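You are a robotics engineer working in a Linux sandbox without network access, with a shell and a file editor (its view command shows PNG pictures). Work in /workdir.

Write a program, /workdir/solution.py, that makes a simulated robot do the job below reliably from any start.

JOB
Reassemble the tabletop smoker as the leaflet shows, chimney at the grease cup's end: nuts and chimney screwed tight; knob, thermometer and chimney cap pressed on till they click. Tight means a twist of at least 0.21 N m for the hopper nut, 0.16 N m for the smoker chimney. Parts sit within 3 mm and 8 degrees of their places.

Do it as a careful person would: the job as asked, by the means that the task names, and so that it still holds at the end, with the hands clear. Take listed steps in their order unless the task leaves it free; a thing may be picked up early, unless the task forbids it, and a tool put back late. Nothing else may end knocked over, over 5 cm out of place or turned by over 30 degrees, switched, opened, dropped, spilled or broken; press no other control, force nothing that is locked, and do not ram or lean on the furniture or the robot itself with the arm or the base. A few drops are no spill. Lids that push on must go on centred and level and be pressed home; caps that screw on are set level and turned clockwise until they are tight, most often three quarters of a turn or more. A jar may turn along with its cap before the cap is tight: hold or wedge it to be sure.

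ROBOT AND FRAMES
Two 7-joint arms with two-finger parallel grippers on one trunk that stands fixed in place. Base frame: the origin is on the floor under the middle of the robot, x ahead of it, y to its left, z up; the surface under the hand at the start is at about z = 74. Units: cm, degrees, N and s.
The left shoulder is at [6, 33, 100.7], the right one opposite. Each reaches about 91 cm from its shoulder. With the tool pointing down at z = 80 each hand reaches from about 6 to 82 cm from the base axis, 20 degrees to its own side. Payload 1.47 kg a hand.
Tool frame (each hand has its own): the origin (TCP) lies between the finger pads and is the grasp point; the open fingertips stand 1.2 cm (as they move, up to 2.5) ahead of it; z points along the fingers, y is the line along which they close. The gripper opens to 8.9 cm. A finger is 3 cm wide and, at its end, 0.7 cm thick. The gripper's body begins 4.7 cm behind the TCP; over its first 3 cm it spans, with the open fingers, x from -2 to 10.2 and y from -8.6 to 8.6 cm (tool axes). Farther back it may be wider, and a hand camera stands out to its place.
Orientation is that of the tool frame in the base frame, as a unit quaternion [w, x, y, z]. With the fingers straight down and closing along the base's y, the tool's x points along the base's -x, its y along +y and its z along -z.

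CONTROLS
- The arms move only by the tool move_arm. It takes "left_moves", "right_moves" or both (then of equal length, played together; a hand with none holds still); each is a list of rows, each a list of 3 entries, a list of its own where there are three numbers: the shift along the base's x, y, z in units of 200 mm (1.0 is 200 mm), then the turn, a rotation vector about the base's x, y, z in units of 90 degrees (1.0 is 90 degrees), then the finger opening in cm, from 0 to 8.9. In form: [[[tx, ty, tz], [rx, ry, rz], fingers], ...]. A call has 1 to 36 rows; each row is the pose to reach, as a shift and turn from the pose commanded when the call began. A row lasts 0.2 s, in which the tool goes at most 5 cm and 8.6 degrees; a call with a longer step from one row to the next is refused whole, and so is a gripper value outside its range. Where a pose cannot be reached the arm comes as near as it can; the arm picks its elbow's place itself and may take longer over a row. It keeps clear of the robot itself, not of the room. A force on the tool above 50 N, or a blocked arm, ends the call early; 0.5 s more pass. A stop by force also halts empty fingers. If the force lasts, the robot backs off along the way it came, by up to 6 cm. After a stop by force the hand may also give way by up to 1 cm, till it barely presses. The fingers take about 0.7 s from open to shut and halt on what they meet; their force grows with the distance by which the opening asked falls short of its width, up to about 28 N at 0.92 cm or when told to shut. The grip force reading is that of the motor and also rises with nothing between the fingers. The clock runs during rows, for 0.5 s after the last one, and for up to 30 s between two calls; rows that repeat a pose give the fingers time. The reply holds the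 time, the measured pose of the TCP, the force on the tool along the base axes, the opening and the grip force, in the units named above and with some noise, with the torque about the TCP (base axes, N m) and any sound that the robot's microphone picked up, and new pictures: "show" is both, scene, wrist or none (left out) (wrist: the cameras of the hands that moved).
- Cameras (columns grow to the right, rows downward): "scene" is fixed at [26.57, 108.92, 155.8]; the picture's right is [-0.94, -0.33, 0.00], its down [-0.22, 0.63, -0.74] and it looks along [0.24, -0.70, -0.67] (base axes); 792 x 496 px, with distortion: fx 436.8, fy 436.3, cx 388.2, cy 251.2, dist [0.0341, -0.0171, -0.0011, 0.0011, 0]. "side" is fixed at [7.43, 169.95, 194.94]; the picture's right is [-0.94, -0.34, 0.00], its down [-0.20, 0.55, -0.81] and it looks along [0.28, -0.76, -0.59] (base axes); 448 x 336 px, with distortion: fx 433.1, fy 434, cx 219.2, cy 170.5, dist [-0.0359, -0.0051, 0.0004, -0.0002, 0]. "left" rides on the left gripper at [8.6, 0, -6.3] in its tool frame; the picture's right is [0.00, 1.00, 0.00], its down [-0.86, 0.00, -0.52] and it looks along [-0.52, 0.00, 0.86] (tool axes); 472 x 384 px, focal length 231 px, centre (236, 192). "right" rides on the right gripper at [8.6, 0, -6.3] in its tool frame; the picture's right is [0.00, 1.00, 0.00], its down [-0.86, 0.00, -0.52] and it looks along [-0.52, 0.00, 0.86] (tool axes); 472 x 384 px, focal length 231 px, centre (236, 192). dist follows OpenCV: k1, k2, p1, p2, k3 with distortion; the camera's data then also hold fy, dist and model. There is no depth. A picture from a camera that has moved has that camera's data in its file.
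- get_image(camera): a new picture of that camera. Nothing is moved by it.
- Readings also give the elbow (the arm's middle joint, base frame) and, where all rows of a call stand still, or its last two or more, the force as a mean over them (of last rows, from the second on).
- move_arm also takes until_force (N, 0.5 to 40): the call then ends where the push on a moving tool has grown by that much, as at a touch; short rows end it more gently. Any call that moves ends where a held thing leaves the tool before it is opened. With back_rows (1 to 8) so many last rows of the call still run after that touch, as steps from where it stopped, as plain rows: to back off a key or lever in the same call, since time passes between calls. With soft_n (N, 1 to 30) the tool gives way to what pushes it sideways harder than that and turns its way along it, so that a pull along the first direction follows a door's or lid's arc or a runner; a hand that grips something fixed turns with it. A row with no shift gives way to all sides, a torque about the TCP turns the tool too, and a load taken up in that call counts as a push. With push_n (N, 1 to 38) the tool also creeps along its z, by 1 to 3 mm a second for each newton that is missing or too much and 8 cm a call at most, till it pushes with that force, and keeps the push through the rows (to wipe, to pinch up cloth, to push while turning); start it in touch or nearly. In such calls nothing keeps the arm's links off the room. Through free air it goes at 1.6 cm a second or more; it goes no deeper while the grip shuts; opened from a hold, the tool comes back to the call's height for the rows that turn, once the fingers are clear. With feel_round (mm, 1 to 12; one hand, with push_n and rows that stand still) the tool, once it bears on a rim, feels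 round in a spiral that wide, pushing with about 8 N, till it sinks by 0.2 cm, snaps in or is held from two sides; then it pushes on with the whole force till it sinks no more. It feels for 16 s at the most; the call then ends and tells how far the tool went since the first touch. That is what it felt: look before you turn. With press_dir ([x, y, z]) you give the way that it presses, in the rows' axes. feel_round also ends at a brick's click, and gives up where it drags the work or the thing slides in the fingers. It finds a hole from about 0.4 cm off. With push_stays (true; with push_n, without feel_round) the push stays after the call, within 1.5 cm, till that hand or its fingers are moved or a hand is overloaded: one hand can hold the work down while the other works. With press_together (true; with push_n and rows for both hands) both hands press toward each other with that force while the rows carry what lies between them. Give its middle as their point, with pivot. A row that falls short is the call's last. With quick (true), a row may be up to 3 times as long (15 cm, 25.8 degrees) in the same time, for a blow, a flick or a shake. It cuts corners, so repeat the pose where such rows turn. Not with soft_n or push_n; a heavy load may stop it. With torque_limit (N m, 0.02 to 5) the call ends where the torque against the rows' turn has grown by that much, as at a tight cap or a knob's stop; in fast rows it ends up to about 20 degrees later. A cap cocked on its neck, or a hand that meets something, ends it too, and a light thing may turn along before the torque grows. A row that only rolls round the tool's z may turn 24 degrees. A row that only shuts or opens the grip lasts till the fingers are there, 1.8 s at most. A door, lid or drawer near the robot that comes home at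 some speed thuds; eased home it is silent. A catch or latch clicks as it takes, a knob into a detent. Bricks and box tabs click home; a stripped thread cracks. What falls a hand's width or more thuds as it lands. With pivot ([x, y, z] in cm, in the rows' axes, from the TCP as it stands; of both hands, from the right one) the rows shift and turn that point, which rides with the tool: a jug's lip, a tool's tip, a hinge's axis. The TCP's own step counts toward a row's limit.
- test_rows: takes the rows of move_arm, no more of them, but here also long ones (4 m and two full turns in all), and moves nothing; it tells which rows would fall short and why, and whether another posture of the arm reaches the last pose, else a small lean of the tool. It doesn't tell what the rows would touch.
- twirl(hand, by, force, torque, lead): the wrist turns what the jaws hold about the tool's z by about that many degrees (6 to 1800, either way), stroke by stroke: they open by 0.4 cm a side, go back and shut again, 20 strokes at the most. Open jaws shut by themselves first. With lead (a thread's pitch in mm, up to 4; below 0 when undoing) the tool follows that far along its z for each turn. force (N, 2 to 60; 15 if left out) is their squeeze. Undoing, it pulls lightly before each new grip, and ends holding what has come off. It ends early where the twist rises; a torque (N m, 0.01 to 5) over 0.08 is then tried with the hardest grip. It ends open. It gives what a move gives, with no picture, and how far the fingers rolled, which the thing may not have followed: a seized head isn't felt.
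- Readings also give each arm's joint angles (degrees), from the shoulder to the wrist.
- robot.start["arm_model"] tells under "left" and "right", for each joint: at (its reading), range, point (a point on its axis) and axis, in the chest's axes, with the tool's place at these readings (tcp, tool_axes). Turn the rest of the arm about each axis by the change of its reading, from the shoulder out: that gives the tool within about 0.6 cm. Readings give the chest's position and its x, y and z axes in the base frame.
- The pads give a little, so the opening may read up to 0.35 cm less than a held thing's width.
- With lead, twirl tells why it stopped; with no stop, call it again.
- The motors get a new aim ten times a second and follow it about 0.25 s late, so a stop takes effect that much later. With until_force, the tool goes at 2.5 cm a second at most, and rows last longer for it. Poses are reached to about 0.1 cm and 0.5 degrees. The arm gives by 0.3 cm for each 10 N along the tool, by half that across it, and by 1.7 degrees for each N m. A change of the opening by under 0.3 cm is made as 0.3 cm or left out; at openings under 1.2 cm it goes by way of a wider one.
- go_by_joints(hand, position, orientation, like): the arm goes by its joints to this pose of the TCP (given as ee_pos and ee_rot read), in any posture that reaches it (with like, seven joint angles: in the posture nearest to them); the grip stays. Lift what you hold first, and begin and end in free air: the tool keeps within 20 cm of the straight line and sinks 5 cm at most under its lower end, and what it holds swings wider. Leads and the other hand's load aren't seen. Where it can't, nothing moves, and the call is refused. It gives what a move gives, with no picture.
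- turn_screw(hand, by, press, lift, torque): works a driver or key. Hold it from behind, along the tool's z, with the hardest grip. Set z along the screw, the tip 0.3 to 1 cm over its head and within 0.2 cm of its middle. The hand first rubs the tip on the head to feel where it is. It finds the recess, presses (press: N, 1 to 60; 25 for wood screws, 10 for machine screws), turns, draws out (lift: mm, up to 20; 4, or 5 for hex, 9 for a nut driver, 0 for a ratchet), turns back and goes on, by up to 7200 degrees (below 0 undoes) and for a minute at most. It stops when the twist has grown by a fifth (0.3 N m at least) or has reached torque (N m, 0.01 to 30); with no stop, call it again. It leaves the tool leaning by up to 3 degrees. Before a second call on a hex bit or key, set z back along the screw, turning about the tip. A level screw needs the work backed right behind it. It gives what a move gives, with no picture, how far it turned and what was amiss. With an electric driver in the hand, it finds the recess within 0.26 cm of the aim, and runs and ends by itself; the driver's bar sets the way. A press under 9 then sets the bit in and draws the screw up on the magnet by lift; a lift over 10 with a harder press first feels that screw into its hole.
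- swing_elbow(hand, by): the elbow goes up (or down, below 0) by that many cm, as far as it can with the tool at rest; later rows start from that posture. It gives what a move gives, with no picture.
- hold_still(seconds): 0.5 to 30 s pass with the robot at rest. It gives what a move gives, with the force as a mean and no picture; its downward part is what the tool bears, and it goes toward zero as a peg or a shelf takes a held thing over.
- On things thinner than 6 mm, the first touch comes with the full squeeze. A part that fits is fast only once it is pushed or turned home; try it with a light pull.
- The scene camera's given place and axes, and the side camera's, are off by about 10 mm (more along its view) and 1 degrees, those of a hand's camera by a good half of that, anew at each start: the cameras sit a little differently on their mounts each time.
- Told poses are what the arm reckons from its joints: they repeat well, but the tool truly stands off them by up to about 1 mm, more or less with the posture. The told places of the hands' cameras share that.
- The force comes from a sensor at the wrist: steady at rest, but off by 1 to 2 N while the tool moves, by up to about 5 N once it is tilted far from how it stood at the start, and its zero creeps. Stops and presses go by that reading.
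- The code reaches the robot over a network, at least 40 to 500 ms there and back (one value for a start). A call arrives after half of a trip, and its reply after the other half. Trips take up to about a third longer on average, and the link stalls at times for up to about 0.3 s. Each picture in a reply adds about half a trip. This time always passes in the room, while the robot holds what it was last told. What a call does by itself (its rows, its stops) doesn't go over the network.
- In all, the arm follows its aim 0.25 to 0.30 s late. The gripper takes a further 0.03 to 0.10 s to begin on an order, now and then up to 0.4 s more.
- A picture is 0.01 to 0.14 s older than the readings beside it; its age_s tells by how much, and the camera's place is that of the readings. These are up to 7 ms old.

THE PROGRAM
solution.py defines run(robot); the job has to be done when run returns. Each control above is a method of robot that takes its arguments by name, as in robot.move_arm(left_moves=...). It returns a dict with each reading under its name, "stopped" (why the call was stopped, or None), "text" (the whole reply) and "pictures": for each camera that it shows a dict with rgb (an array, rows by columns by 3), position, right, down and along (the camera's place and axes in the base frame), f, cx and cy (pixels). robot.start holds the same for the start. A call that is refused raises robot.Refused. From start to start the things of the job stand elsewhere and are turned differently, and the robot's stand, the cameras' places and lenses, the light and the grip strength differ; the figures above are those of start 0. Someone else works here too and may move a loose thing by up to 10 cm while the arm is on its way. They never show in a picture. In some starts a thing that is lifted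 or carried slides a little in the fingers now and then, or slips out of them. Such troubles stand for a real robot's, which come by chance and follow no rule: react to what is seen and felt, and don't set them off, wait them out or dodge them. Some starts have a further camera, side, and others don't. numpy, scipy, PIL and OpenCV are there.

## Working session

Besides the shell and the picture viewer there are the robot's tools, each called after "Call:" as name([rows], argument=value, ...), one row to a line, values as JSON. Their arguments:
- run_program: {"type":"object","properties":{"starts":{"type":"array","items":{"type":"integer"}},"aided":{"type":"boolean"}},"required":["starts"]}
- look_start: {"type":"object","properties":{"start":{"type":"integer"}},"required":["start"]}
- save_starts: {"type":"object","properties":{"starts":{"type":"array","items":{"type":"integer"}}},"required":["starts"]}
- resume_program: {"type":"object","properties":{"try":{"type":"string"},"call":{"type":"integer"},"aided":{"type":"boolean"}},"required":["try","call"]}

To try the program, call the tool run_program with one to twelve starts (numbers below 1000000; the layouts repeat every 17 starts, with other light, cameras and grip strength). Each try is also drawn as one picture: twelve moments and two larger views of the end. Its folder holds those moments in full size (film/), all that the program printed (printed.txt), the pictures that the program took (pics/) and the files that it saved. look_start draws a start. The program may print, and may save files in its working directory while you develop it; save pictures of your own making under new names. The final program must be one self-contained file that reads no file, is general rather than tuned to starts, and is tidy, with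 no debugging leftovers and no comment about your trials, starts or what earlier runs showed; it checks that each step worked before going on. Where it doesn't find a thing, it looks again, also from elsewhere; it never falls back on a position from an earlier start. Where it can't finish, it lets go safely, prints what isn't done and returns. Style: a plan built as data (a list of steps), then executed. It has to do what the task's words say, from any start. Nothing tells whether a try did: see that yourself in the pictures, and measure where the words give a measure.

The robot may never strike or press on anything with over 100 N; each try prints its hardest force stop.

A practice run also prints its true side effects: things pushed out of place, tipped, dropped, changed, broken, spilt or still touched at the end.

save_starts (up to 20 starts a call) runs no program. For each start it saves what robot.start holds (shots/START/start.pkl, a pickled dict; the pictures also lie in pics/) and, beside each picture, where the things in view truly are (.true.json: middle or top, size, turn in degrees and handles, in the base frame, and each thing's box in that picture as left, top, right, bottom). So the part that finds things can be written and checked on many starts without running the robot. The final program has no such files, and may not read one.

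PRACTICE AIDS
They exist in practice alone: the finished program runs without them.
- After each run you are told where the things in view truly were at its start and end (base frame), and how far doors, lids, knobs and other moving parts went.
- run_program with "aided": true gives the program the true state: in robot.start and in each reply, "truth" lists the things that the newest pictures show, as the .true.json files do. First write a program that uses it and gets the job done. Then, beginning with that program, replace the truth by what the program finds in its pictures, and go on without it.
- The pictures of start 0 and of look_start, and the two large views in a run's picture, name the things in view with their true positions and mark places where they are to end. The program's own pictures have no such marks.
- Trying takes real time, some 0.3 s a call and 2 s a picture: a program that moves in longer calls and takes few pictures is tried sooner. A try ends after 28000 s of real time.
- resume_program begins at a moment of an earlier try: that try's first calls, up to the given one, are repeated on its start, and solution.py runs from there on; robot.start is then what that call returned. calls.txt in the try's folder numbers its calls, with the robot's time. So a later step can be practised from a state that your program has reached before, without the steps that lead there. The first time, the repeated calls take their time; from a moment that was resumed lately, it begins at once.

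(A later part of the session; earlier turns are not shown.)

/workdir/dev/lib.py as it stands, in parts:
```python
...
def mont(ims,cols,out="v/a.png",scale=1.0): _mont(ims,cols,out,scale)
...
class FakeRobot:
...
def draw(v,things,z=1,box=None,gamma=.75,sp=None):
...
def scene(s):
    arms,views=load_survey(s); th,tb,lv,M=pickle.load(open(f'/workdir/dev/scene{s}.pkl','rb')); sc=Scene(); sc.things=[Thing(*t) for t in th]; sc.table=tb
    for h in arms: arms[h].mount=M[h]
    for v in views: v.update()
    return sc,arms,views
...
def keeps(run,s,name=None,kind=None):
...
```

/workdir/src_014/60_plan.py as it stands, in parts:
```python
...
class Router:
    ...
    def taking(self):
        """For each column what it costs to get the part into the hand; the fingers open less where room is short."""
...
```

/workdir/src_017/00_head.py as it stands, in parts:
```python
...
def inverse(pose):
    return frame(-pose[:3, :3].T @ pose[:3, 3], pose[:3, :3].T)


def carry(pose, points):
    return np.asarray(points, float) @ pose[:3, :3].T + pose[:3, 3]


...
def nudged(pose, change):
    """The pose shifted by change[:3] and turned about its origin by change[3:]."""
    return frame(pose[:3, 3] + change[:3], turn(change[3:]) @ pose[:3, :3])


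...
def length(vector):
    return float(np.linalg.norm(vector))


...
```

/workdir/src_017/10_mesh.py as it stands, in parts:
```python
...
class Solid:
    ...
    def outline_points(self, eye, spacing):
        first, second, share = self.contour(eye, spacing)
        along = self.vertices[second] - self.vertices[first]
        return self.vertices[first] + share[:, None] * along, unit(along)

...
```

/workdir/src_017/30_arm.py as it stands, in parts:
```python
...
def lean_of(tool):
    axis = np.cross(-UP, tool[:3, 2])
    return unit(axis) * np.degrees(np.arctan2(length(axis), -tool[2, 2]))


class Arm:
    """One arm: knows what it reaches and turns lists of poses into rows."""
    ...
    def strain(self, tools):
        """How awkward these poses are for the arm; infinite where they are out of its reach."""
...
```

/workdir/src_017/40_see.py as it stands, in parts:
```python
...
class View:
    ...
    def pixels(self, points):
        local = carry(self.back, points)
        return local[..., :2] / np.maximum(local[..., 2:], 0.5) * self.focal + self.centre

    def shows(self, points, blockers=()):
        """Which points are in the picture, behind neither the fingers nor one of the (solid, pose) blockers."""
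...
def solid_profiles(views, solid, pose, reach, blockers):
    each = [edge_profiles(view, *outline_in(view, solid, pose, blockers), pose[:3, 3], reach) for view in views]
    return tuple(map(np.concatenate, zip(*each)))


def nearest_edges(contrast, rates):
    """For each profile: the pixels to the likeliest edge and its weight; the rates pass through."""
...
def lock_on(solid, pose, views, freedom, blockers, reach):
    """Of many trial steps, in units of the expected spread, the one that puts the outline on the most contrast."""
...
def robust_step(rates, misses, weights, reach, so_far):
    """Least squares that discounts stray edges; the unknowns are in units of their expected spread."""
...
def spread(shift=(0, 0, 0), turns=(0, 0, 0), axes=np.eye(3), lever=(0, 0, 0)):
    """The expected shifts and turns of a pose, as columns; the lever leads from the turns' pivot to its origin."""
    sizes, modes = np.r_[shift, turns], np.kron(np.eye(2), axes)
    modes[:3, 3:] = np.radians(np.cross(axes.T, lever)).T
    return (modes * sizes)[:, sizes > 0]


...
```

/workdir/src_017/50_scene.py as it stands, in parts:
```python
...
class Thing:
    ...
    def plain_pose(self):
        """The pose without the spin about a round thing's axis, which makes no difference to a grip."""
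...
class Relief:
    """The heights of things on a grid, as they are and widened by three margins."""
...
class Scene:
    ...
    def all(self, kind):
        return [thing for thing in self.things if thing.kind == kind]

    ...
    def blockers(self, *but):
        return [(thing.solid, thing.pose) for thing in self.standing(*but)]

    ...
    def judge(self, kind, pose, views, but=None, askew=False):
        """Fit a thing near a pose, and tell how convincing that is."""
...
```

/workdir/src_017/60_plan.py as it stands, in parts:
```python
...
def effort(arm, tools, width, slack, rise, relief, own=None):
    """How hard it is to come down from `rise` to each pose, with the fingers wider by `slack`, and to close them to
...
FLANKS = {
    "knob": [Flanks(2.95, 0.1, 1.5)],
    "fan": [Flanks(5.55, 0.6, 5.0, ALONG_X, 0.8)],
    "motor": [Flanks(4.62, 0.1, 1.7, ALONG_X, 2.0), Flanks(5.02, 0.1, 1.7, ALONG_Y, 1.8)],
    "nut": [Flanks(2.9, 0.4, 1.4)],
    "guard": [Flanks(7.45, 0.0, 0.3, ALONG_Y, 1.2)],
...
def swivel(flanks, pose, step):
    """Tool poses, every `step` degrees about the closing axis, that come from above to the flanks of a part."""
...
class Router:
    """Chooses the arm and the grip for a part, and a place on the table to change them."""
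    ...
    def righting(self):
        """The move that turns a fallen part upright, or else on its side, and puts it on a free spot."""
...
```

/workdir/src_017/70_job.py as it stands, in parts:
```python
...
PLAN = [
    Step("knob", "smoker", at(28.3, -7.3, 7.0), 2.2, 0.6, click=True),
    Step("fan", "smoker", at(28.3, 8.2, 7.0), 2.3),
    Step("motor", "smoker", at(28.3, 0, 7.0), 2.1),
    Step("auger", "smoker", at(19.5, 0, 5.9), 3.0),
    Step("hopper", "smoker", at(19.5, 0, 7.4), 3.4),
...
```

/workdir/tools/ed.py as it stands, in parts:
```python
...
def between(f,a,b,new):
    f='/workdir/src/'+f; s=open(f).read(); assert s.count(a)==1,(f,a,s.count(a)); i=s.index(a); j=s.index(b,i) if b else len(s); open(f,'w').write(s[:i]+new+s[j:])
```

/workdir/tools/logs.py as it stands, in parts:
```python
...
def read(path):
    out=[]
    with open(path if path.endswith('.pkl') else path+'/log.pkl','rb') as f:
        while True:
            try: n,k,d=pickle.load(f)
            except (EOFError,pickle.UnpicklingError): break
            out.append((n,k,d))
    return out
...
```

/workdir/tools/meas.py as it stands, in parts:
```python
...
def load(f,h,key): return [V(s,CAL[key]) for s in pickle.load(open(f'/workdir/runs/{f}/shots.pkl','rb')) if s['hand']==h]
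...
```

```bash
cd /workdir; export OMP_NUM_THREADS=1 OPENBLAS_NUM_THREADS=1; cat tools/logs.py; cat > dev/t1.py <<'E'
from dev.lib import *
import re
for s in (34,36,37,39,40,41,42,45,46,47,49,50):
    L=[e for e in read(f'runs/017_start{s}') if e[0]!='keep']
    for i,(n,k,d) in enumerate(L):
        if 'feel_round' in k and not isinstance(d,str):
            h='left' if 'left_moves' in k else 'right'
            p=np.array(d[h+'_ee_pos']); out=[]; q=p.copy()
            for n2,k2,d2 in L[i+1:i+4]:
                if h+'_moves' not in k2 or d2['stopped']: break
                q=q+20*np.array(k2[h+'_moves'][-1][0]); out.append((np.array(d2[h+'_ee_pos'])-q).round(2).tolist())
            print(s,'dt %.0f'%(d['time_s']-L[i-1][2]['time_s']),d[h+'_wrist_force'],d['text'].split('\n')[-1][:90],out)
E
python -m dev.t1
```

```text
import pickle, cv2, glob, json, numpy as np
def read(path):
    out=[]
    with open(path if path.endswith('.pkl') else path+'/log.pkl','rb') as f:
        while True:
            try: n,k,d=pickle.load(f)
            except (EOFError,pickle.UnpicklingError): break
            out.append((n,k,d))
    return out
def decode(d):
    d=dict(d); d['pictures']={c:{**p,'rgb':cv2.imdecode(p['rgb'],1)} for c,p in d['pictures'].items()}; return d
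def survey(s):
    return glob.glob(f'/workdir/runs/009_start{s}') + glob.glob(f'/workdir/runs/01[01]_start{s}')
def truth(s):
    out={}
    for f in glob.glob(f'/workdir/shots/{s%17}/**/*.true.json',recursive=True):
        t=json.load(open(f))
        for o in (t if isinstance(t,list) else t.get('things',t)): out[(o['name'],tuple(o.get('middle',o.get('top'))))]=o
    return list(out.values())
34 dt 12 [0.2, 0.6, 0.1] stopped in row 2 (left hand): it sank and bears again, or is held from two sides; the comm [[-0.01, -0.02, 0.01], [-0.01, -0.01, 0.03], [-0.13, 0.0, 0.0]]
37 dt 4 [0.0, -0.8, 1.7] stopped in row 2 (left hand): it sank and bears again, or is held from two sides; the comm [[-0.02, 0.02, -0.09], [-0.05, -0.04, -0.17], [0.01, 0.03, -0.04]]
39 dt 17 [-2.4, -0.1, 12.2] chest axes: [[1.0, 0.0, 0.0003], [0.0, 1.0, 0.0001], [-0.0003, -0.0001, 1.0]] [[0.0, 0.03, 0.02], [-0.16, 0.18, -0.71], [-0.16, 0.24, -0.71]]
39 dt 4 [1.5, 0.0, 0.8] stopped in row 2 (left hand): it sank and bears again, or is held from two sides; the comm [[0.0, 0.0, 0.01], [0.01, 0.01, -0.02], [0.04, 0.0, 0.05]]
41 dt 7 [0.0, 0.2, 0.8] stopped in row 2 (right hand): it sank and bears again, or is held from two sides; the com [[0.0, 0.0, 0.0], [0.03, -0.01, -0.04], [0.04, 0.01, 0.01]]
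42 dt 3 [-0.3, -0.7, 1.2] stopped in row 2 (right hand): it sank and bears again, or is held from two sides; the com [[0.0, 0.0, 0.0], [0.06, -0.01, -0.03], [0.02, -0.01, -0.03]]
42 dt 4 [0.1, -0.5, 0.5] stopped in row 2 (right hand): it sank and bears again, or is held from two sides; the com [[0.0, 0.0, 0.01], [0.07, 0.01, 0.04], [0.07, -0.04, -0.01]]
42 dt 8 [3.2, -0.3, -2.0] stopped in row 2 (left hand): it sank and bears again, or is held from two sides; the comm [[0.01, 0.01, 0.1], [0.01, -0.0, 0.12], [0.01, 0.01, 0.08]]
45 dt 16 [-1.1, 0.0, 3.7] chest axes: [[1.0, 0.0, 0.0], [0.0, 1.0, 0.0], [0.0, 0.0, 1.0]] [[0.04, 0.06, -0.36], [-0.04, -0.06, -0.33], [-0.02, -0.01, -0.36]]
45 dt 17 [6.7, 1.1, 4.2] chest axes: [[1.0, 0.0, -0.0001], [0.0, 1.0, 0.0], [0.0001, 0.0, 1.0]] [[-0.33, -0.15, -0.55], [-0.33, -0.1, -0.49], [-0.35, -0.1, -0.51]]
46 dt 6 [1.4, 0.4, 0.0] stopped in row 2 (left hand): it sank and bears again, or is held from two sides; the comm [[-0.14, -0.03, -0.01]]
46 dt 18 [12.6, 2.6, 4.3] chest axes: [[1.0, 0.0, -0.0003], [0.0, 1.0, 0.0], [0.0003, 0.0, 1.0]] [[0.0, 0.0, -0.01], [-0.52, -0.33, -0.62], [-0.51, -0.38, -0.55]]
46 dt 17 [-3.2, -0.1, 7.9] chest axes: [[1.0, 0.0, 0.0003], [0.0, 1.0, 0.0001], [-0.0003, -0.0001, 1.0]] [[0.06, 0.03, -0.04], [0.05, 0.03, -0.69], [0.04, 0.04, -0.68]]
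47 dt 6 [0.5, 0.2, 0.2] stopped in row 2 (right hand): it sank and bears again, or is held from two sides; the com [[-0.01, 0.0, -0.01], [0.03, 0.01, 0.01], [-0.01, 0.02, 0.0]]
49 dt 3 [-0.2, 0.0, 2.1] stopped in row 2 (right hand): it sank and bears again, or is held from two sides; the com [[0.0, 0.01, 0.01], [0.05, 0.06, 0.02], [0.05, -0.02, -0.03]]
50 dt 3 [0.4, -0.6, -0.2] stopped in row 2 (right hand): it sank and bears again, or is held from two sides; the com [[0.0, 0.0, 0.0], [-0.0, 0.06, 0.06], [0.05, -0.01, 0.01]]
```

```bash
cd /workdir; for s in 42 45 47; do grep -A5 -m1 'REFINE thermometer' runs/017_start$s/log.txt | cut -c1-620 | sed 's/| joint angles: [^|]*//'; done
```

```text
# REFINE thermometer score 0.34 moved [-0.06 -0.05 -0.  ] at [75.06 14.36 75.95] tilt 0
44 [306] move_arm {'left_moves': 5} time_s: 108.2 | ee_pos: [75.25, 15.0, 90.17] | wrist_force: [-0.2, 0.3, 0.2] | wrist_torque: [-0.05, -0.04, -0.02] | opening: 5.8 | gripper_force: 0.0 | left hand out of reach, approached as far as the arm can: row 2 (row 2: the arm is stretched; short by 0.8 cm and 0.0 degrees)
45 [313] move_arm {'left_moves': 25, 'until_force': 7} time_s: 113.8 | ee_pos: [75.3, 15.0, 79.2] | wrist_force: [-0.2, 0.1, 0.2] | wrist_torque: [-0.01, -0.02, 0.0] | opening: 5.8 | gripper_force: 0.1 
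# TROUBLE the fingers met something on their way down to the thermometer
46 [316] move_arm {'left_moves': 6} time_s: 115.7 | ee_pos: [75.25, 14.96, 85.22] | wrist_force: [0.0, -0.1, 0.0] | wrist_torque: [0.01, -0.01, -0.01] | opening: 5.8 | gripper_force: 0.0 
47 [319] move_arm {'left_moves': 6, 'quick': True} time_s: 117.8 | ee_pos: [68.32, 16.84, 91.79] | wrist_force: [-0.1, 0.0, 0.3] | wrist_torque: [0.0, -0.02, 0.0] | opening: 8.89 | gripper_force: 0.0 
# REFINE thermometer score 0.46 moved [ 0.04  0.08 -0.  ] at [77.9   4.55 76.03] tilt 0
42 [255] move_arm {'left_moves': 4} time_s: 102.8 | ee_pos: [77.32, 4.77, 90.57] | wrist_force: [-0.7, 0.8, 0.3] | wrist_torque: [-0.11, -0.09, 0.01] | opening: 5.81 | gripper_force: 0.0 | left hand out of reach, approached as far as the arm can: row 1 (row 1: the arm is stretched; short by 0.5 cm and 0.0 degrees)
43 [260] move_arm {'left_moves': 26, 'until_force': 7} time_s: 108.7 | ee_pos: [77.33, 4.82, 79.39] | wrist_force: [-0.7, 0.7, 0.4] | wrist_torque: [-0.1, -0.1, 0.0] | opening: 5.81 | gripper_force: 0.0 
# TROUBLE the fingers met something on their way down to the thermometer
44 [263] move_arm {'left_moves': 6} time_s: 110.5 | ee_pos: [77.26, 4.73, 85.43] | wrist_force: [-0.2, 0.7, 0.3] | wrist_torque: [-0.1, -0.04, -0.02] | opening: 5.81 | gripper_force: 0.1 
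45 [266] move_arm {'left_moves': 4, 'quick': True} time_s: 112.4 | ee_pos: [71.47, 6.91, 91.71] | wrist_force: [-1.0, 1.6, 0.5] | wrist_torque: [-0.2, -0.11, -0.1] | opening: 8.89 | gripper_force: 0.1 
# REFINE thermometer score 0.40 moved [ 0.02 -0.01  0.02] at [65.36 19.02 75.95] tilt 0
570 [2327] move_arm {'left_moves': 4} time_s: 1194.8 | ee_pos: [65.55, 19.21, 95.12] | wrist_force: [0.4, 0.0, 0.1] | mean force: [0.48, 0.09, -0.21] | wrist_torque: [0.01, 0.09, 0.0] | opening: 5.8 | gripper_force: 0.1 
571 [2336] move_arm {'left_moves': 36, 'until_force': 7} time_s: 1202.9 | ee_pos: [65.5, 19.18, 79.36] | wrist_force: [0.7, 0.5, 0.0] | wrist_torque: [-0.06, 0.12, 0.01] | opening: 5.8 | gripper_force: 0.1 
572 [2338] move_arm {'left_moves': 1} time_s: 1204.2 | ee_pos: [65.5, 19.19, 79.37] | wrist_force: [0.6, 0.3, -0.2] | mean force: [0.49, 0.24, -0.03] | wrist_torque: [-0.04, 0.13, 0.01] | opening: 2.88 | gripper_force: 0.1 
573 [2340] move_arm {'left_moves': 2, 'show': 'wrist'} time_s: 1205.3 | ee_pos: [65.51, 19.19, 79.38] | wrist_force: [0.5, 0.4, 0.0] | mean force: [0.5, 0.23, -0.05] | wrist_torque: [-0.05, 0.1, 0.01] | opening: 2.88 | gripper_force: 0.1 
# gap 2.88 of 4.20 force [ 0.5   0.23 -0.05]
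```

```bash
cd /workdir; export OMP_NUM_THREADS=1 OPENBLAS_NUM_THREADS=1; ls runs/017_start47/pics | wc -l; ls runs/017_start47/pics | sed -n '1,4p;250,262p'; cat > dev/t1.py <<'E'
from dev.lib import *
K=keeps('017',47,'take','thermometer')[0]; t=K.thing
ims=[draw(v,[(t.solid,t.pose)],1,sp=0.8) for v in K.views]
print(K.n)
K=keeps('017',47,'relocate','thermometer')[0]
ims+=[draw(v,[],1) for v in K.views]
mont(ims,3)
E
python -m dev.t1
```

```text
530
000_left.json
000_left.png
000_right.json
000_right.png
538_left.png
540_left.json
540_left.png
544_right.json
544_right.png
546_right.json
546_right.png
550_right.json
550_right.png
553_right.json
553_right.png
556_right.json
556_right.png
569
```

View /workdir/v/a.png

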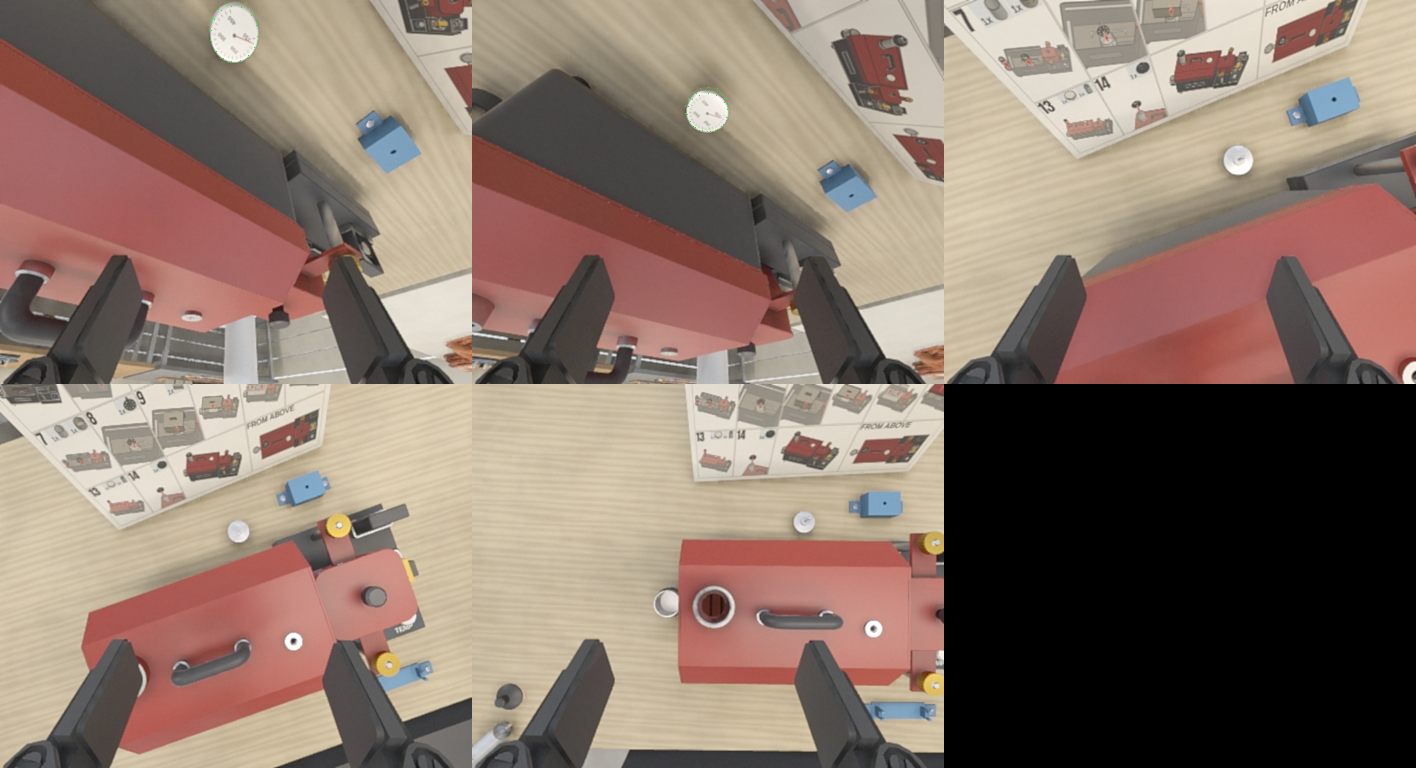

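```bash
cd /workdir; ls runs/017_start47/pics | grep png | awk -F_ '$1>=566 && $1<=580'; python - <<'E'
import cv2,glob
from tools.mont import mont
fs=[f for f in sorted(glob.glob('/workdir/runs/017_start47/pics/*.png')) if 569<=int(f.split('/')[-1][:3])<=574]
mont([cv2.resize(cv2.imread(f),None,fx=1.4,fy=1.4) for f in fs],2,'v/a.png',1.0)
E
grep -E '^(56[5-9]|57[0-3]) ' runs/017_start47/log.txt | cut -c1-300; grep -E '^ ?(56[5-9]|57[0-3])' runs/017_start47/calls.txt | cut -c1-200
```

```text
567_right.png
569_right.png
574_right.png
577_right.png
580_right.png
565 [2314] move_arm {'left_moves': 2, 'show': 'wrist'} time_s: 1185.9 | ee_pos: [50.68, 19.19, 103.84] | wrist_force: [0.2, 0.4, -0.5] | mean force: [0.44, 0.27, -0.41] | wrist_torque: [-0.07, 0.06, 0.02] | opening: 8.88 | gripper_force: 0.0 | joint angles: [0.8, 2.3, 11.9, 102.0, 9.2, 81.6, -78.8]
566 [2318] move_arm {'left_moves': 10, 'quick': True} time_s: 1189.0 | ee_pos: [60.94, 15.33, 96.84] | wrist_force: [0.5, 0.3, -0.2] | wrist_torque: [-0.04, 0.09, 0.01] | opening: 8.88 | gripper_force: 0.0 | joint angles: [12.5, 28.3, 1.0, 77.9, 10.9, 82.3, 51.5]
567 [2320] move_arm {'left_moves': 2, 'show': 'wrist'} time_s: 1190.1 | ee_pos: [60.89, 15.32, 96.79] | wrist_force: [0.7, 0.1, 0.0] | mean force: [0.53, 0.05, -0.2] | wrist_torque: [0.0, 0.14, 0.0] | opening: 8.88 | gripper_force: 0.2 | joint angles: [12.4, 28.2, 1.1, 78.1, 10.9, 82.2, 51.3]
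568 [2322] move_arm {'left_moves': 3, 'quick': True} time_s: 1191.7 | ee_pos: [65.5, 19.16, 95.1] | wrist_force: [0.5, 0.4, -0.2] | wrist_torque: [-0.04, 0.1, 0.01] | opening: 8.88 | gripper_force: 0.1 | joint angles: [9.0, 38.6, 0.0, 64.1, 10.3, 86.9, 47.8]
569 [2324] move_arm {'left_moves': 2, 'show': 'wrist'} time_s: 1192.8 | ee_pos: [65.48, 19.13, 95.13] | wrist_force: [0.3, 0.0, 0.0] | mean force: [0.4, 0.16, -0.09] | wrist_torque: [0.01, 0.07, 0.01] | opening: 8.88 | gripper_force: 0.1 | joint angles: [9.0, 38.5, 0.0, 64.2, 10.3, 86.9, 47.8]
570 [2327] move_arm {'left_moves': 4} time_s: 1194.8 | ee_pos: [65.55, 19.21, 95.12] | wrist_force: [0.4, 0.0, 0.1] | mean force: [0.48, 0.09, -0.21] | wrist_torque: [0.01, 0.09, 0.0] | opening: 5.8 | gripper_force: 0.1 | joint angles: [8.8, 38.2, 0.1, 64.8, 10.6, 86.3, 47.4]
571 [2336] move_arm {'left_moves': 36, 'until_force': 7} time_s: 1202.9 | ee_pos: [65.5, 19.18, 79.36] | wrist_force: [0.7, 0.5, 0.0] | wrist_torque: [-0.06, 0.12, 0.01] | opening: 5.8 | gripper_force: 0.1 | joint angles: [9.2, 45.7, 0.3, 78.3, 11.6, 65.6, 43.8]
572 [2338] move_arm {'left_moves': 1} time_s: 1204.2 | ee_pos: [65.5, 19.19, 79.37] | wrist_force: [0.6, 0.3, -0.2] | mean force: [0.49, 0.24, -0.03] | wrist_torque: [-0.04, 0.13, 0.01] | opening: 2.88 | gripper_force: 0.1 | joint angles: [9.2, 45.7, 0.3, 78.3, 11.6, 65.6, 43.8]
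573 [2340] move_arm {'left_moves': 2, 'show': 'wrist'} time_s: 1205.3 | ee_pos: [65.51, 19.19, 79.38] | wrist_force: [0.5, 0.4, 0.0] | mean force: [0.5, 0.23, -0.05] | wrist_torque: [-0.05, 0.1, 0.01] | opening: 2.88 | gripper_force: 0.1 | joint angles: [9.2, 45.7, 0.3, 78.3, 11.6, 65.6, 43.8]
565 1185.9 s move_arm
566 1189.0 s move_arm
567 1190.1 s move_arm
568 1191.7 s move_arm
569 1192.8 s move_arm
570 1194.8 s move_arm
571 1202.9 s move_arm
572 1204.2 s move_arm
573 1205.3 s move_arm
```

View /workdir/v/a.png

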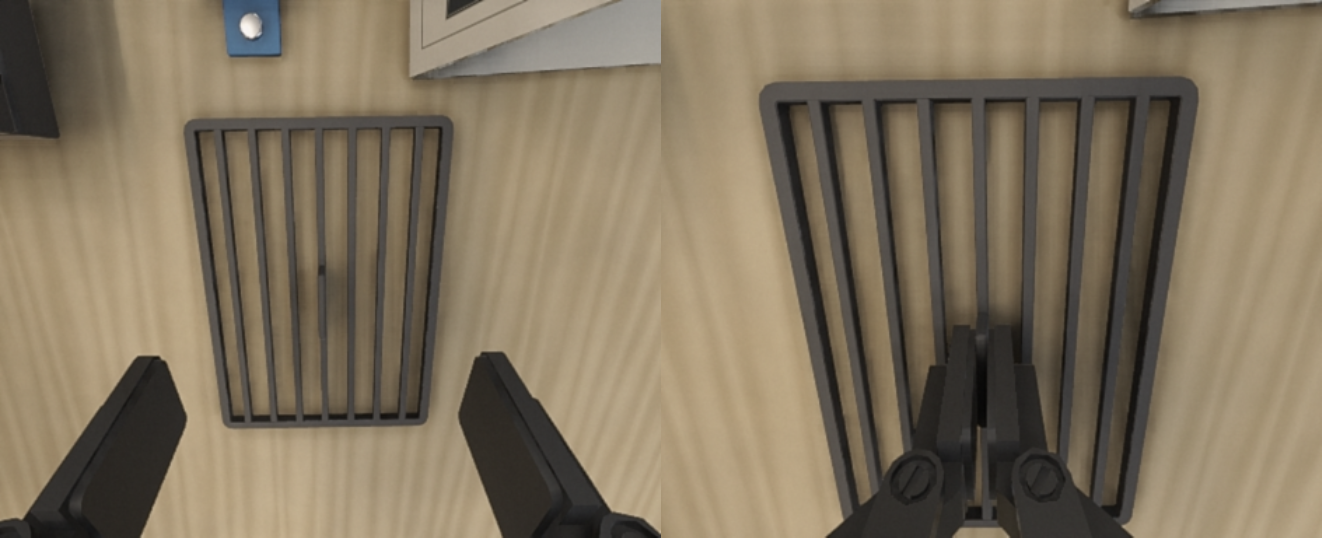

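```bash
cd /workdir; python - <<'E'
import cv2,glob,json,numpy as np
from tools.mont import mont
fs=sorted(glob.glob('/workdir/runs/017_start47/pics/*left.json'))
out=[]
for f in fs:
    d=json.load(open(f)); p=d.get('position') or d
    if int(f.split('/')[-1][:3])>600 and len(out)<2 and isinstance(p,list) and 62<p[0]<80 and p[2]<88 and 15<p[1]<32: print(f,p); out.append(f[:-4]+'png')
mont([cv2.resize(cv2.imread(f),None,fx=1.5,fy=1.5) for f in out],2,'v/a.png',1.0)
E
```

```text
/workdir/runs/017_start47/pics/629_left.json [73.11, 25.53, 83.38]
```

View /workdir/v/a.png

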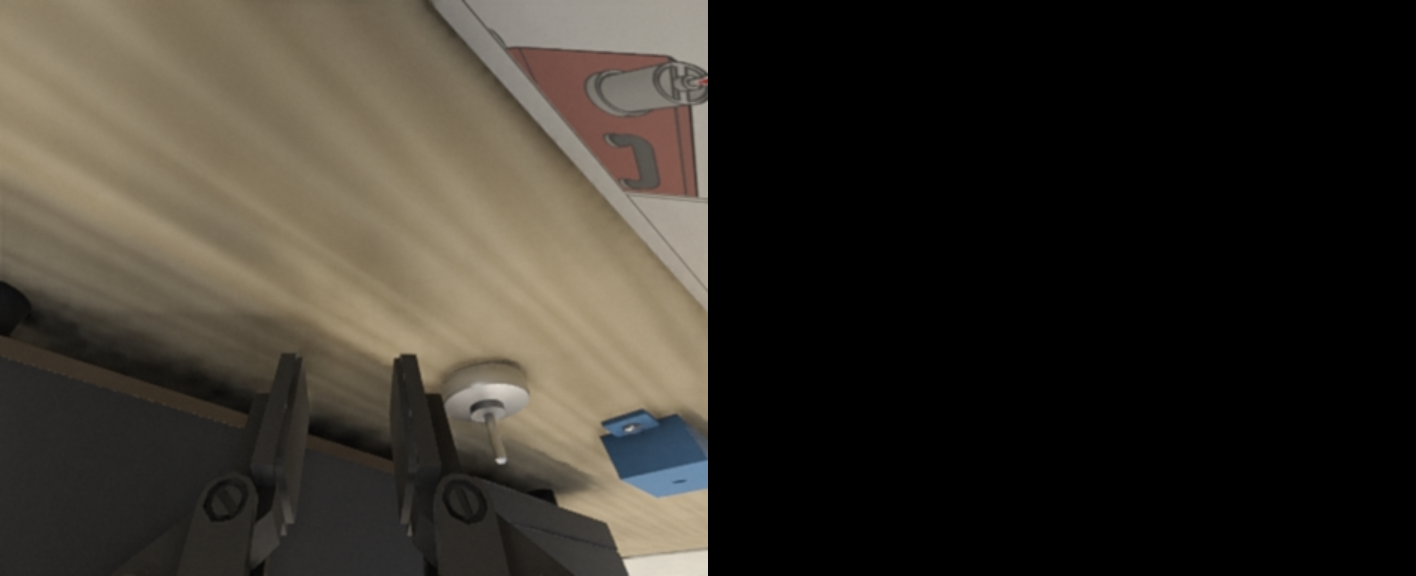

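```bash
cd /workdir; export OMP_NUM_THREADS=1 OPENBLAS_NUM_THREADS=1; cat > dev/t1.py <<'E'
from dev.lib import *
K=keeps('017',47,'relocate','thermometer')[1]; t=K.thing
rb=FakeRobot(pickle.load(open(f'/workdir/shots/{47%17}/start.pkl','rb'))); arms=[Arm(rb,h) for h in('left','right')]
print(t.pose.round(2))
R=Router(K.scene,arms,t)
print(np.isfinite(R.taking).sum(),R.taking.min(),R.lying)
m=R.righting(); print(m.cost)
for k in np.argsort(R.taking)[:5]: print(R.taking[k],R.columns[k][0].side,lean_of(t.plain_pose@R.columns[k][2]).round(),(t.plain_pose@R.columns[k][2])[:3,3])
g=swivel(FLANKS['thermometer'][0],t.plain_pose,10); tools=t.plain_pose@g.tools; print(len(tools))
for a in arms:
    print(np.isfinite(a.strain(tools)).sum(), np.isfinite(effort(a,tools,4.2,.7,1,R.relief)).sum(),np.isfinite(effort(a,tools,4.2,.7,1,Relief([]))).sum(),np.isfinite(effort(a,tools,4.2,.7,1,Relief([]),R.own)).sum())
E
python -m dev.t1
```

```text
[[-1.   -0.    0.   65.38]
 [-0.    1.    0.   10.28]
 [-0.    0.   -1.   77.88]
 [ 0.    0.    0.    1.  ]]
0 inf True
inf
inf left [-0.  0.  0.] [65.38262596 10.28250146 72.81785017]
inf left [-0.  0.  0.] [65.38262596 10.28250146 72.81785017]
inf left [-0.  0.  0.] [65.38262596 10.28250146 72.81785017]
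inf left [-0.  0.  0.] [65.38262596 10.28250146 72.81785017]
inf left [-0.  0.  0.] [65.38262596 10.28250146 72.81785017]
3510
2457 0 252 252
1248 0 82 82
```

```bash
cd /workdir; export OMP_NUM_THREADS=1 OPENBLAS_NUM_THREADS=1; cat tools/ed.py; cat > /tmp/e.py <<'E'
from tools.ed import *
between('40_see.py','def fit(solid, pose, views','# ---------------------------------------------------------------- searching the table','''def snap(solid, pose, views, freedom, blockers, so_far):
    """From a first step on, draw the solid's outline to the nearest edges; gives the share that has one, and the pose."""
    pose = nudged(pose, freedom @ so_far)
    for reach in (3, 2, 1.5):
        misses, weights, rates = nearest_edges(*solid_profiles(views, solid, pose, reach, blockers))
        step = robust_step(rates @ freedom, misses, weights, reach, so_far)
        pose, so_far = nudged(pose, freedom @ step), so_far + step
    left = misses - rates @ freedom @ step
    return float((weights * np.exp(-0.5 * (left / 0.6) ** 2)).sum() / (len(left) + 8)), pose


def fit(solid, pose, views, freedom, blockers=(), search=14):
    """The pose that lays the solid's outline on the pictures' edges, and the share of the outline that has an edge."""
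    firsts = [np.zeros(freedom.shape[1])] + ([lock_on(solid, pose, views, freedom, blockers, search)] if search else [])
    return max((snap(solid, pose, views, freedom, blockers, first) for first in firsts), key=score_of)[::-1]


''')
E
python /tmp/e.py 2>&1 || PYTHONPATH=. python /tmp/e.py; grep -n -A6 '^def fit' src/40_see.py
cat > dev/t1.py <<'E'
from dev.lib import *
import collections,sys
D=collections.defaultdict(list)
for s in map(int,sys.argv[1:]):
    for K in keeps('017',s,'seat'):
        t,host=K.thing,K.host
        out=[]
        for views in (K.views,K.views[1:]):
            b=K.scene.blockers(host,t)+[(t.solid,v.tool@K.hold) for v in views]
            p,e=fit(host.solid,host.pose,views,spread((0.12, 0.12, 0.02), (0, 0, 0.3)),b,6)
            pt=carry(inverse(host.pose),(K.views[-1].tool@K.hold)[:3,3]); out.append((carry(p,pt)-carry(host.pose,pt),e))
        D[t.kind].append('%.2f/%.2f(%.1f)'%(length(out[0][0][:2]),length((out[0][0]-out[1][0])[:2]),out[1][1]))
for k,v in D.items(): print(k,' '.join(v))
E
python -m dev.t1 34 36 37 39 40 > /tmp/a & python -m dev.t1 41 42 45 46 47 49 > /tmp/b; wait; cat /tmp/a /tmp/b
```

```text
def sub(f,a,b):
    f='/workdir/src/'+f; s=open(f).read(); assert s.count(a)==1,(f,a,s.count(a)); open(f,'w').write(s.replace(a,b))
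def between(f,a,b,new):
    f='/workdir/src/'+f; s=open(f).read(); assert s.count(a)==1,(f,a,s.count(a)); i=s.index(a); j=s.index(b,i) if b else len(s); open(f,'w').write(s[:i]+new+s[j:])
224:def fit(solid, pose, views, freedom, blockers=(), search=14):
225-    """The pose that lays the solid's outline on the pictures' edges, and the share of the outline that has an edge."""
226-    firsts = [np.zeros(freedom.shape[1])] + ([lock_on(solid, pose, views, freedom, blockers, search)] if search else [])
227-    return max((snap(solid, pose, views, freedom, blockers, first) for first in firsts), key=score_of)[::-1]
228-
229-
230-# ---------------------------------------------------------------- searching the table
knob 0.07/0.04(0.5) 0.04/0.01(0.5) 0.01/0.01(0.6) 0.03/0.01(0.5) 0.04/0.01(0.5)
fan 0.11/0.00(0.5) 0.03/0.04(0.5) 0.02/0.00(0.6) 0.07/0.02(0.4) 0.05/0.02(0.5)
motor 0.07/0.04(0.4) 0.09/0.01(0.5) 0.04/0.02(0.5) 0.04/0.00(0.4) 0.02/0.02(0.5)
auger 0.13/0.03(0.6) 0.08/0.04(0.5) 0.08/0.01(0.6) 0.07/0.01(0.5) 0.05/0.01(0.6)
hopper 0.13/0.01(0.6) 0.06/0.02(0.6) 0.07/0.02(0.6) 0.03/0.01(0.5) 0.08/0.01(0.6)
nut 0.02/0.01(0.6) 0.02/0.01(0.6) 0.02/0.04(0.7) 0.07/0.01(0.6) 0.03/0.02(0.6) 0.06/0.01(0.6) 0.04/0.02(0.5) 0.02/0.02(0.6) 0.01/0.01(0.5) 0.02/0.01(0.6)
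guard 0.02/0.02(0.6) 0.03/0.01(0.6) 0.13/0.01(0.6) 0.05/0.03(0.5) 0.04/0.03(0.5)
cover 0.07/0.00(0.7) 0.04/0.00(0.7) 0.02/0.00(0.7) 0.04/0.00(0.5) 0.03/0.00(0.5)
cup 0.08/0.03(0.5) 0.11/0.00(0.7) 0.13/0.00(0.5) 0.06/0.03(0.6) 0.19/0.05(0.5)
pot 0.15/0.10(0.6) 0.05/0.04(0.7) 0.02/0.01(0.5) 0.01/0.03(0.6) 0.01/0.01(0.6)
plate 0.07/0.02(0.7) 0.03/0.01(0.8) 0.02/0.02(0.7) 0.03/0.03(0.7) 0.05/0.02(0.7)
baffle 0.11/0.00(0.6) 0.04/0.01(0.6) 0.04/0.00(0.6) 0.01/0.00(0.6) 0.05/0.01(0.6)
pan 0.00/0.00(0.0) 0.00/0.00(0.0) 0.00/0.00(0.0) 0.00/0.00(0.0) 0.00/0.00(0.0)
grate 0.18/0.02(0.6) 0.12/0.10(0.7) 0.08/0.02(0.7) 0.06/0.03(0.7) 0.08/0.01(0.7) 0.06/0.06(0.7) 0.12/0.04(0.5) 0.07/0.01(0.4) 0.18/0.07(0.5) 0.03/0.00(0.6) 0.03/0.01(0.5)
cap 0.05/0.00(0.5) 0.02/0.00(0.8) 0.05/0.00(0.6) 0.11/0.00(0.6) 0.03/0.00(0.7)
hood 0.00/0.00(0.0) 0.00/0.00(0.0) 0.00/0.00(0.0) 0.00/0.00(0.0)
thermometer 0.07/0.01(0.8) 0.04/0.00(0.7) 0.08/0.09(0.5) 0.08/0.01(0.7)
chimney 0.07/0.01(0.7) 0.03/0.06(0.6) 0.06/0.00(0.7) 0.04/0.01(0.7)
knob 0.05/0.00(0.5) 0.09/0.02(0.5) 0.09/0.01(0.5) 0.08/0.01(0.6) 0.02/0.00(0.6) 0.09/0.01(0.5)
fan 0.14/0.01(0.5) 0.05/0.02(0.6) 0.08/0.01(0.6) 0.05/0.02(0.6) 0.05/0.01(0.6) 0.10/0.02(0.6)
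motor 0.20/0.02(0.4) 0.07/0.01(0.6) 0.12/0.01(0.6) 0.09/0.01(0.6) 0.05/0.02(0.5) 0.05/0.01(0.5)
auger 0.11/0.01(0.6) 0.07/0.05(0.5) 0.17/0.01(0.6) 0.10/0.01(0.6) 0.02/0.01(0.5) 0.00/0.02(0.6)
hopper 0.07/0.01(0.6) 0.06/0.01(0.6) 0.14/0.01(0.6) 0.03/0.02(0.7) 0.08/0.01(0.7) 0.12/0.01(0.7)
nut 0.02/0.01(0.5) 0.01/0.01(0.5) 0.06/0.02(0.6) 0.07/0.02(0.6) 0.01/0.02(0.6) 0.01/0.02(0.6) 0.02/0.02(0.7) 0.03/0.00(0.7) 0.01/0.02(0.5) 0.04/0.03(0.6) 0.04/0.01(0.6) 0.01/0.02(0.6)
guard 0.01/0.01(0.5) 0.02/0.02(0.6) 0.01/0.01(0.6) 0.04/0.01(0.7) 0.04/0.01(0.6) 0.04/0.01(0.6)
cover 0.04/0.00(0.5) 0.03/0.00(0.6) 0.01/0.00(0.7) 0.04/0.01(0.7) 0.03/0.00(0.6) 0.05/0.01(0.6)
cup 0.06/0.06(0.4) 0.24/0.02(0.5) 0.18/0.04(0.5) 0.03/0.01(0.7) 0.12/0.01(0.5) 0.03/0.01(0.6)
pot 0.24/0.05(0.6) 0.04/0.03(0.6) 0.07/0.01(0.6) 0.03/0.03(0.6) 0.01/0.04(0.6) 0.01/0.07(0.6)
plate 0.11/0.02(0.7) 0.06/0.02(0.7) 0.07/0.00(0.7) 0.04/0.01(0.7) 0.03/0.01(0.8) 0.07/0.01(0.8)
baffle 0.20/0.01(0.6) 0.02/0.01(0.6) 0.01/0.02(0.6) 0.04/0.01(0.6) 0.09/0.01(0.6) 0.03/0.00(0.6)
pan 0.00/0.00(0.0) 0.00/0.00(0.0) 0.00/0.00(0.0) 0.00/0.00(0.0) 0.00/0.00(0.0) 0.00/0.00(0.0)
grate 0.12/0.14(0.4) 0.17/0.00(0.6) 0.33/0.00(0.5) 0.04/0.02(0.8) 0.02/0.03(0.6) 0.01/0.01(0.6) 0.09/0.02(0.8) 0.04/0.00(0.8) 0.11/0.08(0.4) 0.03/0.01(0.6) 0.06/0.04(0.6) 0.04/0.01(0.7)
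hood 0.00/0.00(0.0) 0.00/0.00(0.0) 0.00/0.00(0.0) 0.00/0.00(0.0) 0.00/0.00(0.0) 0.00/0.00(0.0) 0.00/0.00(0.0) 0.00/0.00(0.0)
thermometer 0.14/0.03(0.6) 0.11/0.00(0.6) 0.06/0.03(0.5) 0.05/0.01(0.7) 0.04/0.01(0.6)
chimney 0.10/0.03(0.6) 0.03/0.02(0.6) 0.04/0.02(0.6) 0.05/0.03(0.7) 0.07/0.01(0.7) 0.03/0.04(0.7)
cap 0.14/0.00(0.5) 0.16/0.00(0.6) 0.14/0.00(0.7) 0.13/0.00(0.6) 0.05/0.00(0.6) 0.04/0.00(0.7)
```

```bash
cd /workdir; export OMP_NUM_THREADS=1 OPENBLAS_NUM_THREADS=1; cat > dev/t1.py <<'E'
from dev.lib import *
import collections,sys
D=collections.defaultdict(list)
H={st.kind:st.host for st in PLAN}
for s in map(int,sys.argv[1:]):
    for K in keeps('017',s,'check'):
        t=K.thing; host=K.scene.all(H[t.kind])[0]
        if t.kind not in ('guard','cover','baffle','pan','grate','hood','auger','motor','fan','cup','plate'): continue
        hp,e=fit(host.solid,host.pose,K.views,spread((0.12, 0.12, 0.02), (0, 0, 0.3)),K.scene.blockers(host),6)
        seat=hp@inverse(host.pose)@t.pose
        g=K.scene.judge(t.kind,seat,K.views,t)
        D[t.kind].append('%d:%.2f,%.2f(%.1f,%.1f)'%(s,*(g.pose-seat)[:2,3],g.score,e))
for k,v in D.items(): print(k,' '.join(v))
E
python -m dev.t1 34 36 37 39 40 > /tmp/a & python -m dev.t1 41 42 45 46 47 49 > /tmp/b; wait; cat /tmp/a /tmp/b | sort -s -k1,1
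```

```text
auger 34:0.05,0.01(0.6,0.6) 36:0.06,0.01(0.6,0.6) 37:0.04,-0.18(0.5,0.6) 39:0.07,-0.04(0.4,0.5) 40:0.08,-0.06(0.5,0.6)
auger 41:0.09,-0.06(0.4,0.5) 42:0.01,-0.06(0.5,0.6) 45:-0.01,0.06(0.5,0.6) 46:0.02,-0.02(0.6,0.6) 47:-0.03,-0.01(0.5,0.6) 49:0.02,-0.08(0.6,0.6)
baffle 34:0.15,-0.05(0.7,0.6) 36:0.17,0.18(0.7,0.7) 37:0.08,0.00(0.8,0.6) 39:-0.01,-0.18(0.7,0.6) 40:0.05,0.03(0.7,0.6)
baffle 41:0.10,-0.17(0.6,0.6) 42:-0.00,-0.09(0.6,0.6) 45:-0.06,-0.04(0.7,0.6) 46:0.12,0.02(0.7,0.6) 47:0.11,-0.00(0.7,0.6) 49:0.08,0.05(0.8,0.6)
cover 34:0.07,0.00(0.6,0.7) 36:0.07,0.04(0.7,0.8) 37:0.11,-0.05(0.7,0.7) 39:0.07,0.01(0.6,0.7) 40:0.10,-0.04(0.6,0.6)
cover 41:0.13,-0.01(0.5,0.6) 42:0.04,-0.01(0.5,0.8) 45:0.07,0.01(0.5,0.8) 46:0.11,0.06(0.7,0.8) 47:0.14,0.05(0.5,0.7) 49:0.09,-0.01(0.6,0.7)
cup 34:0.04,-0.01(0.5,0.5) 36:-0.03,-0.04(0.7,0.6) 37:0.11,-0.01(0.7,0.6) 39:-0.12,-0.03(0.5,0.6) 40:0.08,-0.06(0.7,0.5)
cup 41:0.05,0.04(0.6,0.6) 42:-0.03,-0.06(0.6,0.6) 45:-0.07,0.06(0.6,0.5) 46:0.06,-0.05(0.7,0.7) 47:0.10,-0.02(0.6,0.6) 49:0.10,-0.08(0.6,0.6)
fan 34:0.04,-0.38(0.5,0.5) 36:-0.04,0.02(0.6,0.6) 37:0.02,0.03(0.7,0.6) 39:0.01,-0.07(0.5,0.5) 40:-0.03,-0.01(0.5,0.5)
fan 41:0.03,-0.37(0.5,0.5) 42:0.01,0.15(0.7,0.6) 45:0.00,0.07(0.7,0.6) 46:0.05,0.01(0.5,0.7) 47:-0.01,0.01(0.5,0.6) 49:-0.00,-0.03(0.7,0.7)
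grate 34:-0.06,-0.05(0.7,0.6) 34:-0.03,0.03(0.7,0.7) 36:-0.05,0.13(0.7,0.8) 36:0.09,0.06(0.6,0.8) 37:-0.00,0.04(0.6,0.7) 37:-0.04,-0.18(0.6,0.7) 39:-0.08,0.05(0.5,0.6) 39:-0.05,0.02(0.5,0.5) 40:-0.09,0.01(0.5,0.7) 40:-0.10,-0.03(0.5,0.6) 40:-0.10,-0.16(0.5,0.6)
grate 41:0.00,-0.15(0.6,0.5) 41:0.02,-0.04(0.6,0.5) 42:-0.13,0.07(0.6,0.7) 42:-0.02,0.04(0.6,0.7) 45:-0.17,0.32(0.4,0.6) 45:0.02,0.10(0.7,0.7) 46:0.05,-0.10(0.7,0.8) 46:-0.10,-0.09(0.7,0.8) 47:-0.11,0.02(0.7,0.7) 47:0.03,-0.06(0.6,0.7) 49:-0.07,0.07(0.7,0.7) 49:-0.13,0.04(0.6,0.7)
guard 34:0.08,-0.10(0.7,0.6) 36:0.03,0.10(0.6,0.7) 37:0.10,0.01(0.7,0.7) 39:0.03,-0.01(0.5,0.6) 40:-0.02,0.01(0.6,0.6)
guard 41:-0.01,-0.01(0.5,0.5) 42:0.04,0.04(0.6,0.7) 45:0.07,0.06(0.6,0.7) 46:0.04,-0.00(0.8,0.7) 47:-0.07,0.07(0.6,0.6) 49:0.05,0.06(0.8,0.7)
hood 36:-0.09,0.05(0.8,0.3) 37:0.01,-0.14(0.7,0.6) 39:0.05,-0.10(0.4,0.0) 40:0.01,0.06(0.7,0.6)
hood 41:0.03,-0.09(0.6,0.5) 42:-0.06,0.04(0.6,0.5) 45:-0.08,-0.01(0.5,0.0) 46:0.06,-0.05(0.7,0.0) 47:0.08,0.06(0.7,0.0) 49:0.10,0.05(0.7,0.2)
motor 34:-0.00,-0.02(0.5,0.5) 36:0.10,0.04(0.6,0.6) 37:0.02,-0.04(0.6,0.6) 39:-0.07,0.05(0.5,0.5) 40:0.08,-0.08(0.6,0.6)
motor 41:-0.05,-0.07(0.4,0.5) 42:-0.02,0.06(0.6,0.6) 45:-0.00,-0.04(0.6,0.6) 46:-0.04,-0.06(0.6,0.7) 47:-0.07,-0.06(0.5,0.6) 49:0.07,0.02(0.6,0.6)
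pan 34:0.12,-0.06(0.5,0.7) 36:0.02,0.06(0.7,0.8) 37:0.03,-0.03(0.7,0.7) 39:-0.01,0.08(0.5,0.7) 40:0.01,-0.06(0.6,0.7)
pan 41:0.13,-0.01(0.4,0.6) 42:-0.24,0.35(0.4,0.6) 45:-0.11,-0.15(0.6,0.7) 46:0.06,-0.06(0.7,0.7) 47:0.07,0.07(0.6,0.7) 49:0.11,0.10(0.6,0.7)
plate 34:0.06,0.09(0.4,0.6) 36:0.01,-0.04(0.6,0.7) 37:0.04,0.08(0.5,0.7) 39:0.02,-0.05(0.4,0.6) 40:0.07,-0.07(0.5,0.6)
plate 41:0.04,0.07(0.4,0.6) 42:0.01,-0.11(0.4,0.6) 45:0.07,-0.08(0.5,0.7) 46:0.11,-0.08(0.6,0.7) 47:0.11,-0.00(0.4,0.7) 49:-0.02,0.00(0.5,0.7)
```

```bash
cd /workdir; export OMP_NUM_THREADS=1 OPENBLAS_NUM_THREADS=1; cat > dev/t1.py <<'E'
from dev.lib import *
ims=[]
for s in (49,42,36):
    K=keeps('017',s,'take','pan')[0]; t=K.thing
    for v in K.views[1:]:
        for pts in ([12.6,0,.5],[-12.6,0,.5],[3,0,1],[-3,0,1],[0,7.7,.5],[0,-7.7,.5]):
            c=v.pixels(carry(t.pose,pts)).astype(int)
            if not v.shows(carry(t.pose,[pts]))[0]: continue
            lo=np.maximum(c-14,0); hi=np.minimum(c+14,[472,384]); z=10
            im=draw(v,[],z,(lo,hi),gamma=.9)
            P,_=t.solid.outline_points(carry(inverse(t.pose),v.eye),.25); P=carry(t.pose,P)
            for p in (v.pixels(P)-lo+.5)*z-.5: cv2.circle(im,tuple(np.round(p).astype(int).tolist()),1,(0,200,0),-1)
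            ims.append(im)
print(len(ims)); mont(ims,5)
E
python -m dev.t1
```

```text
15
```

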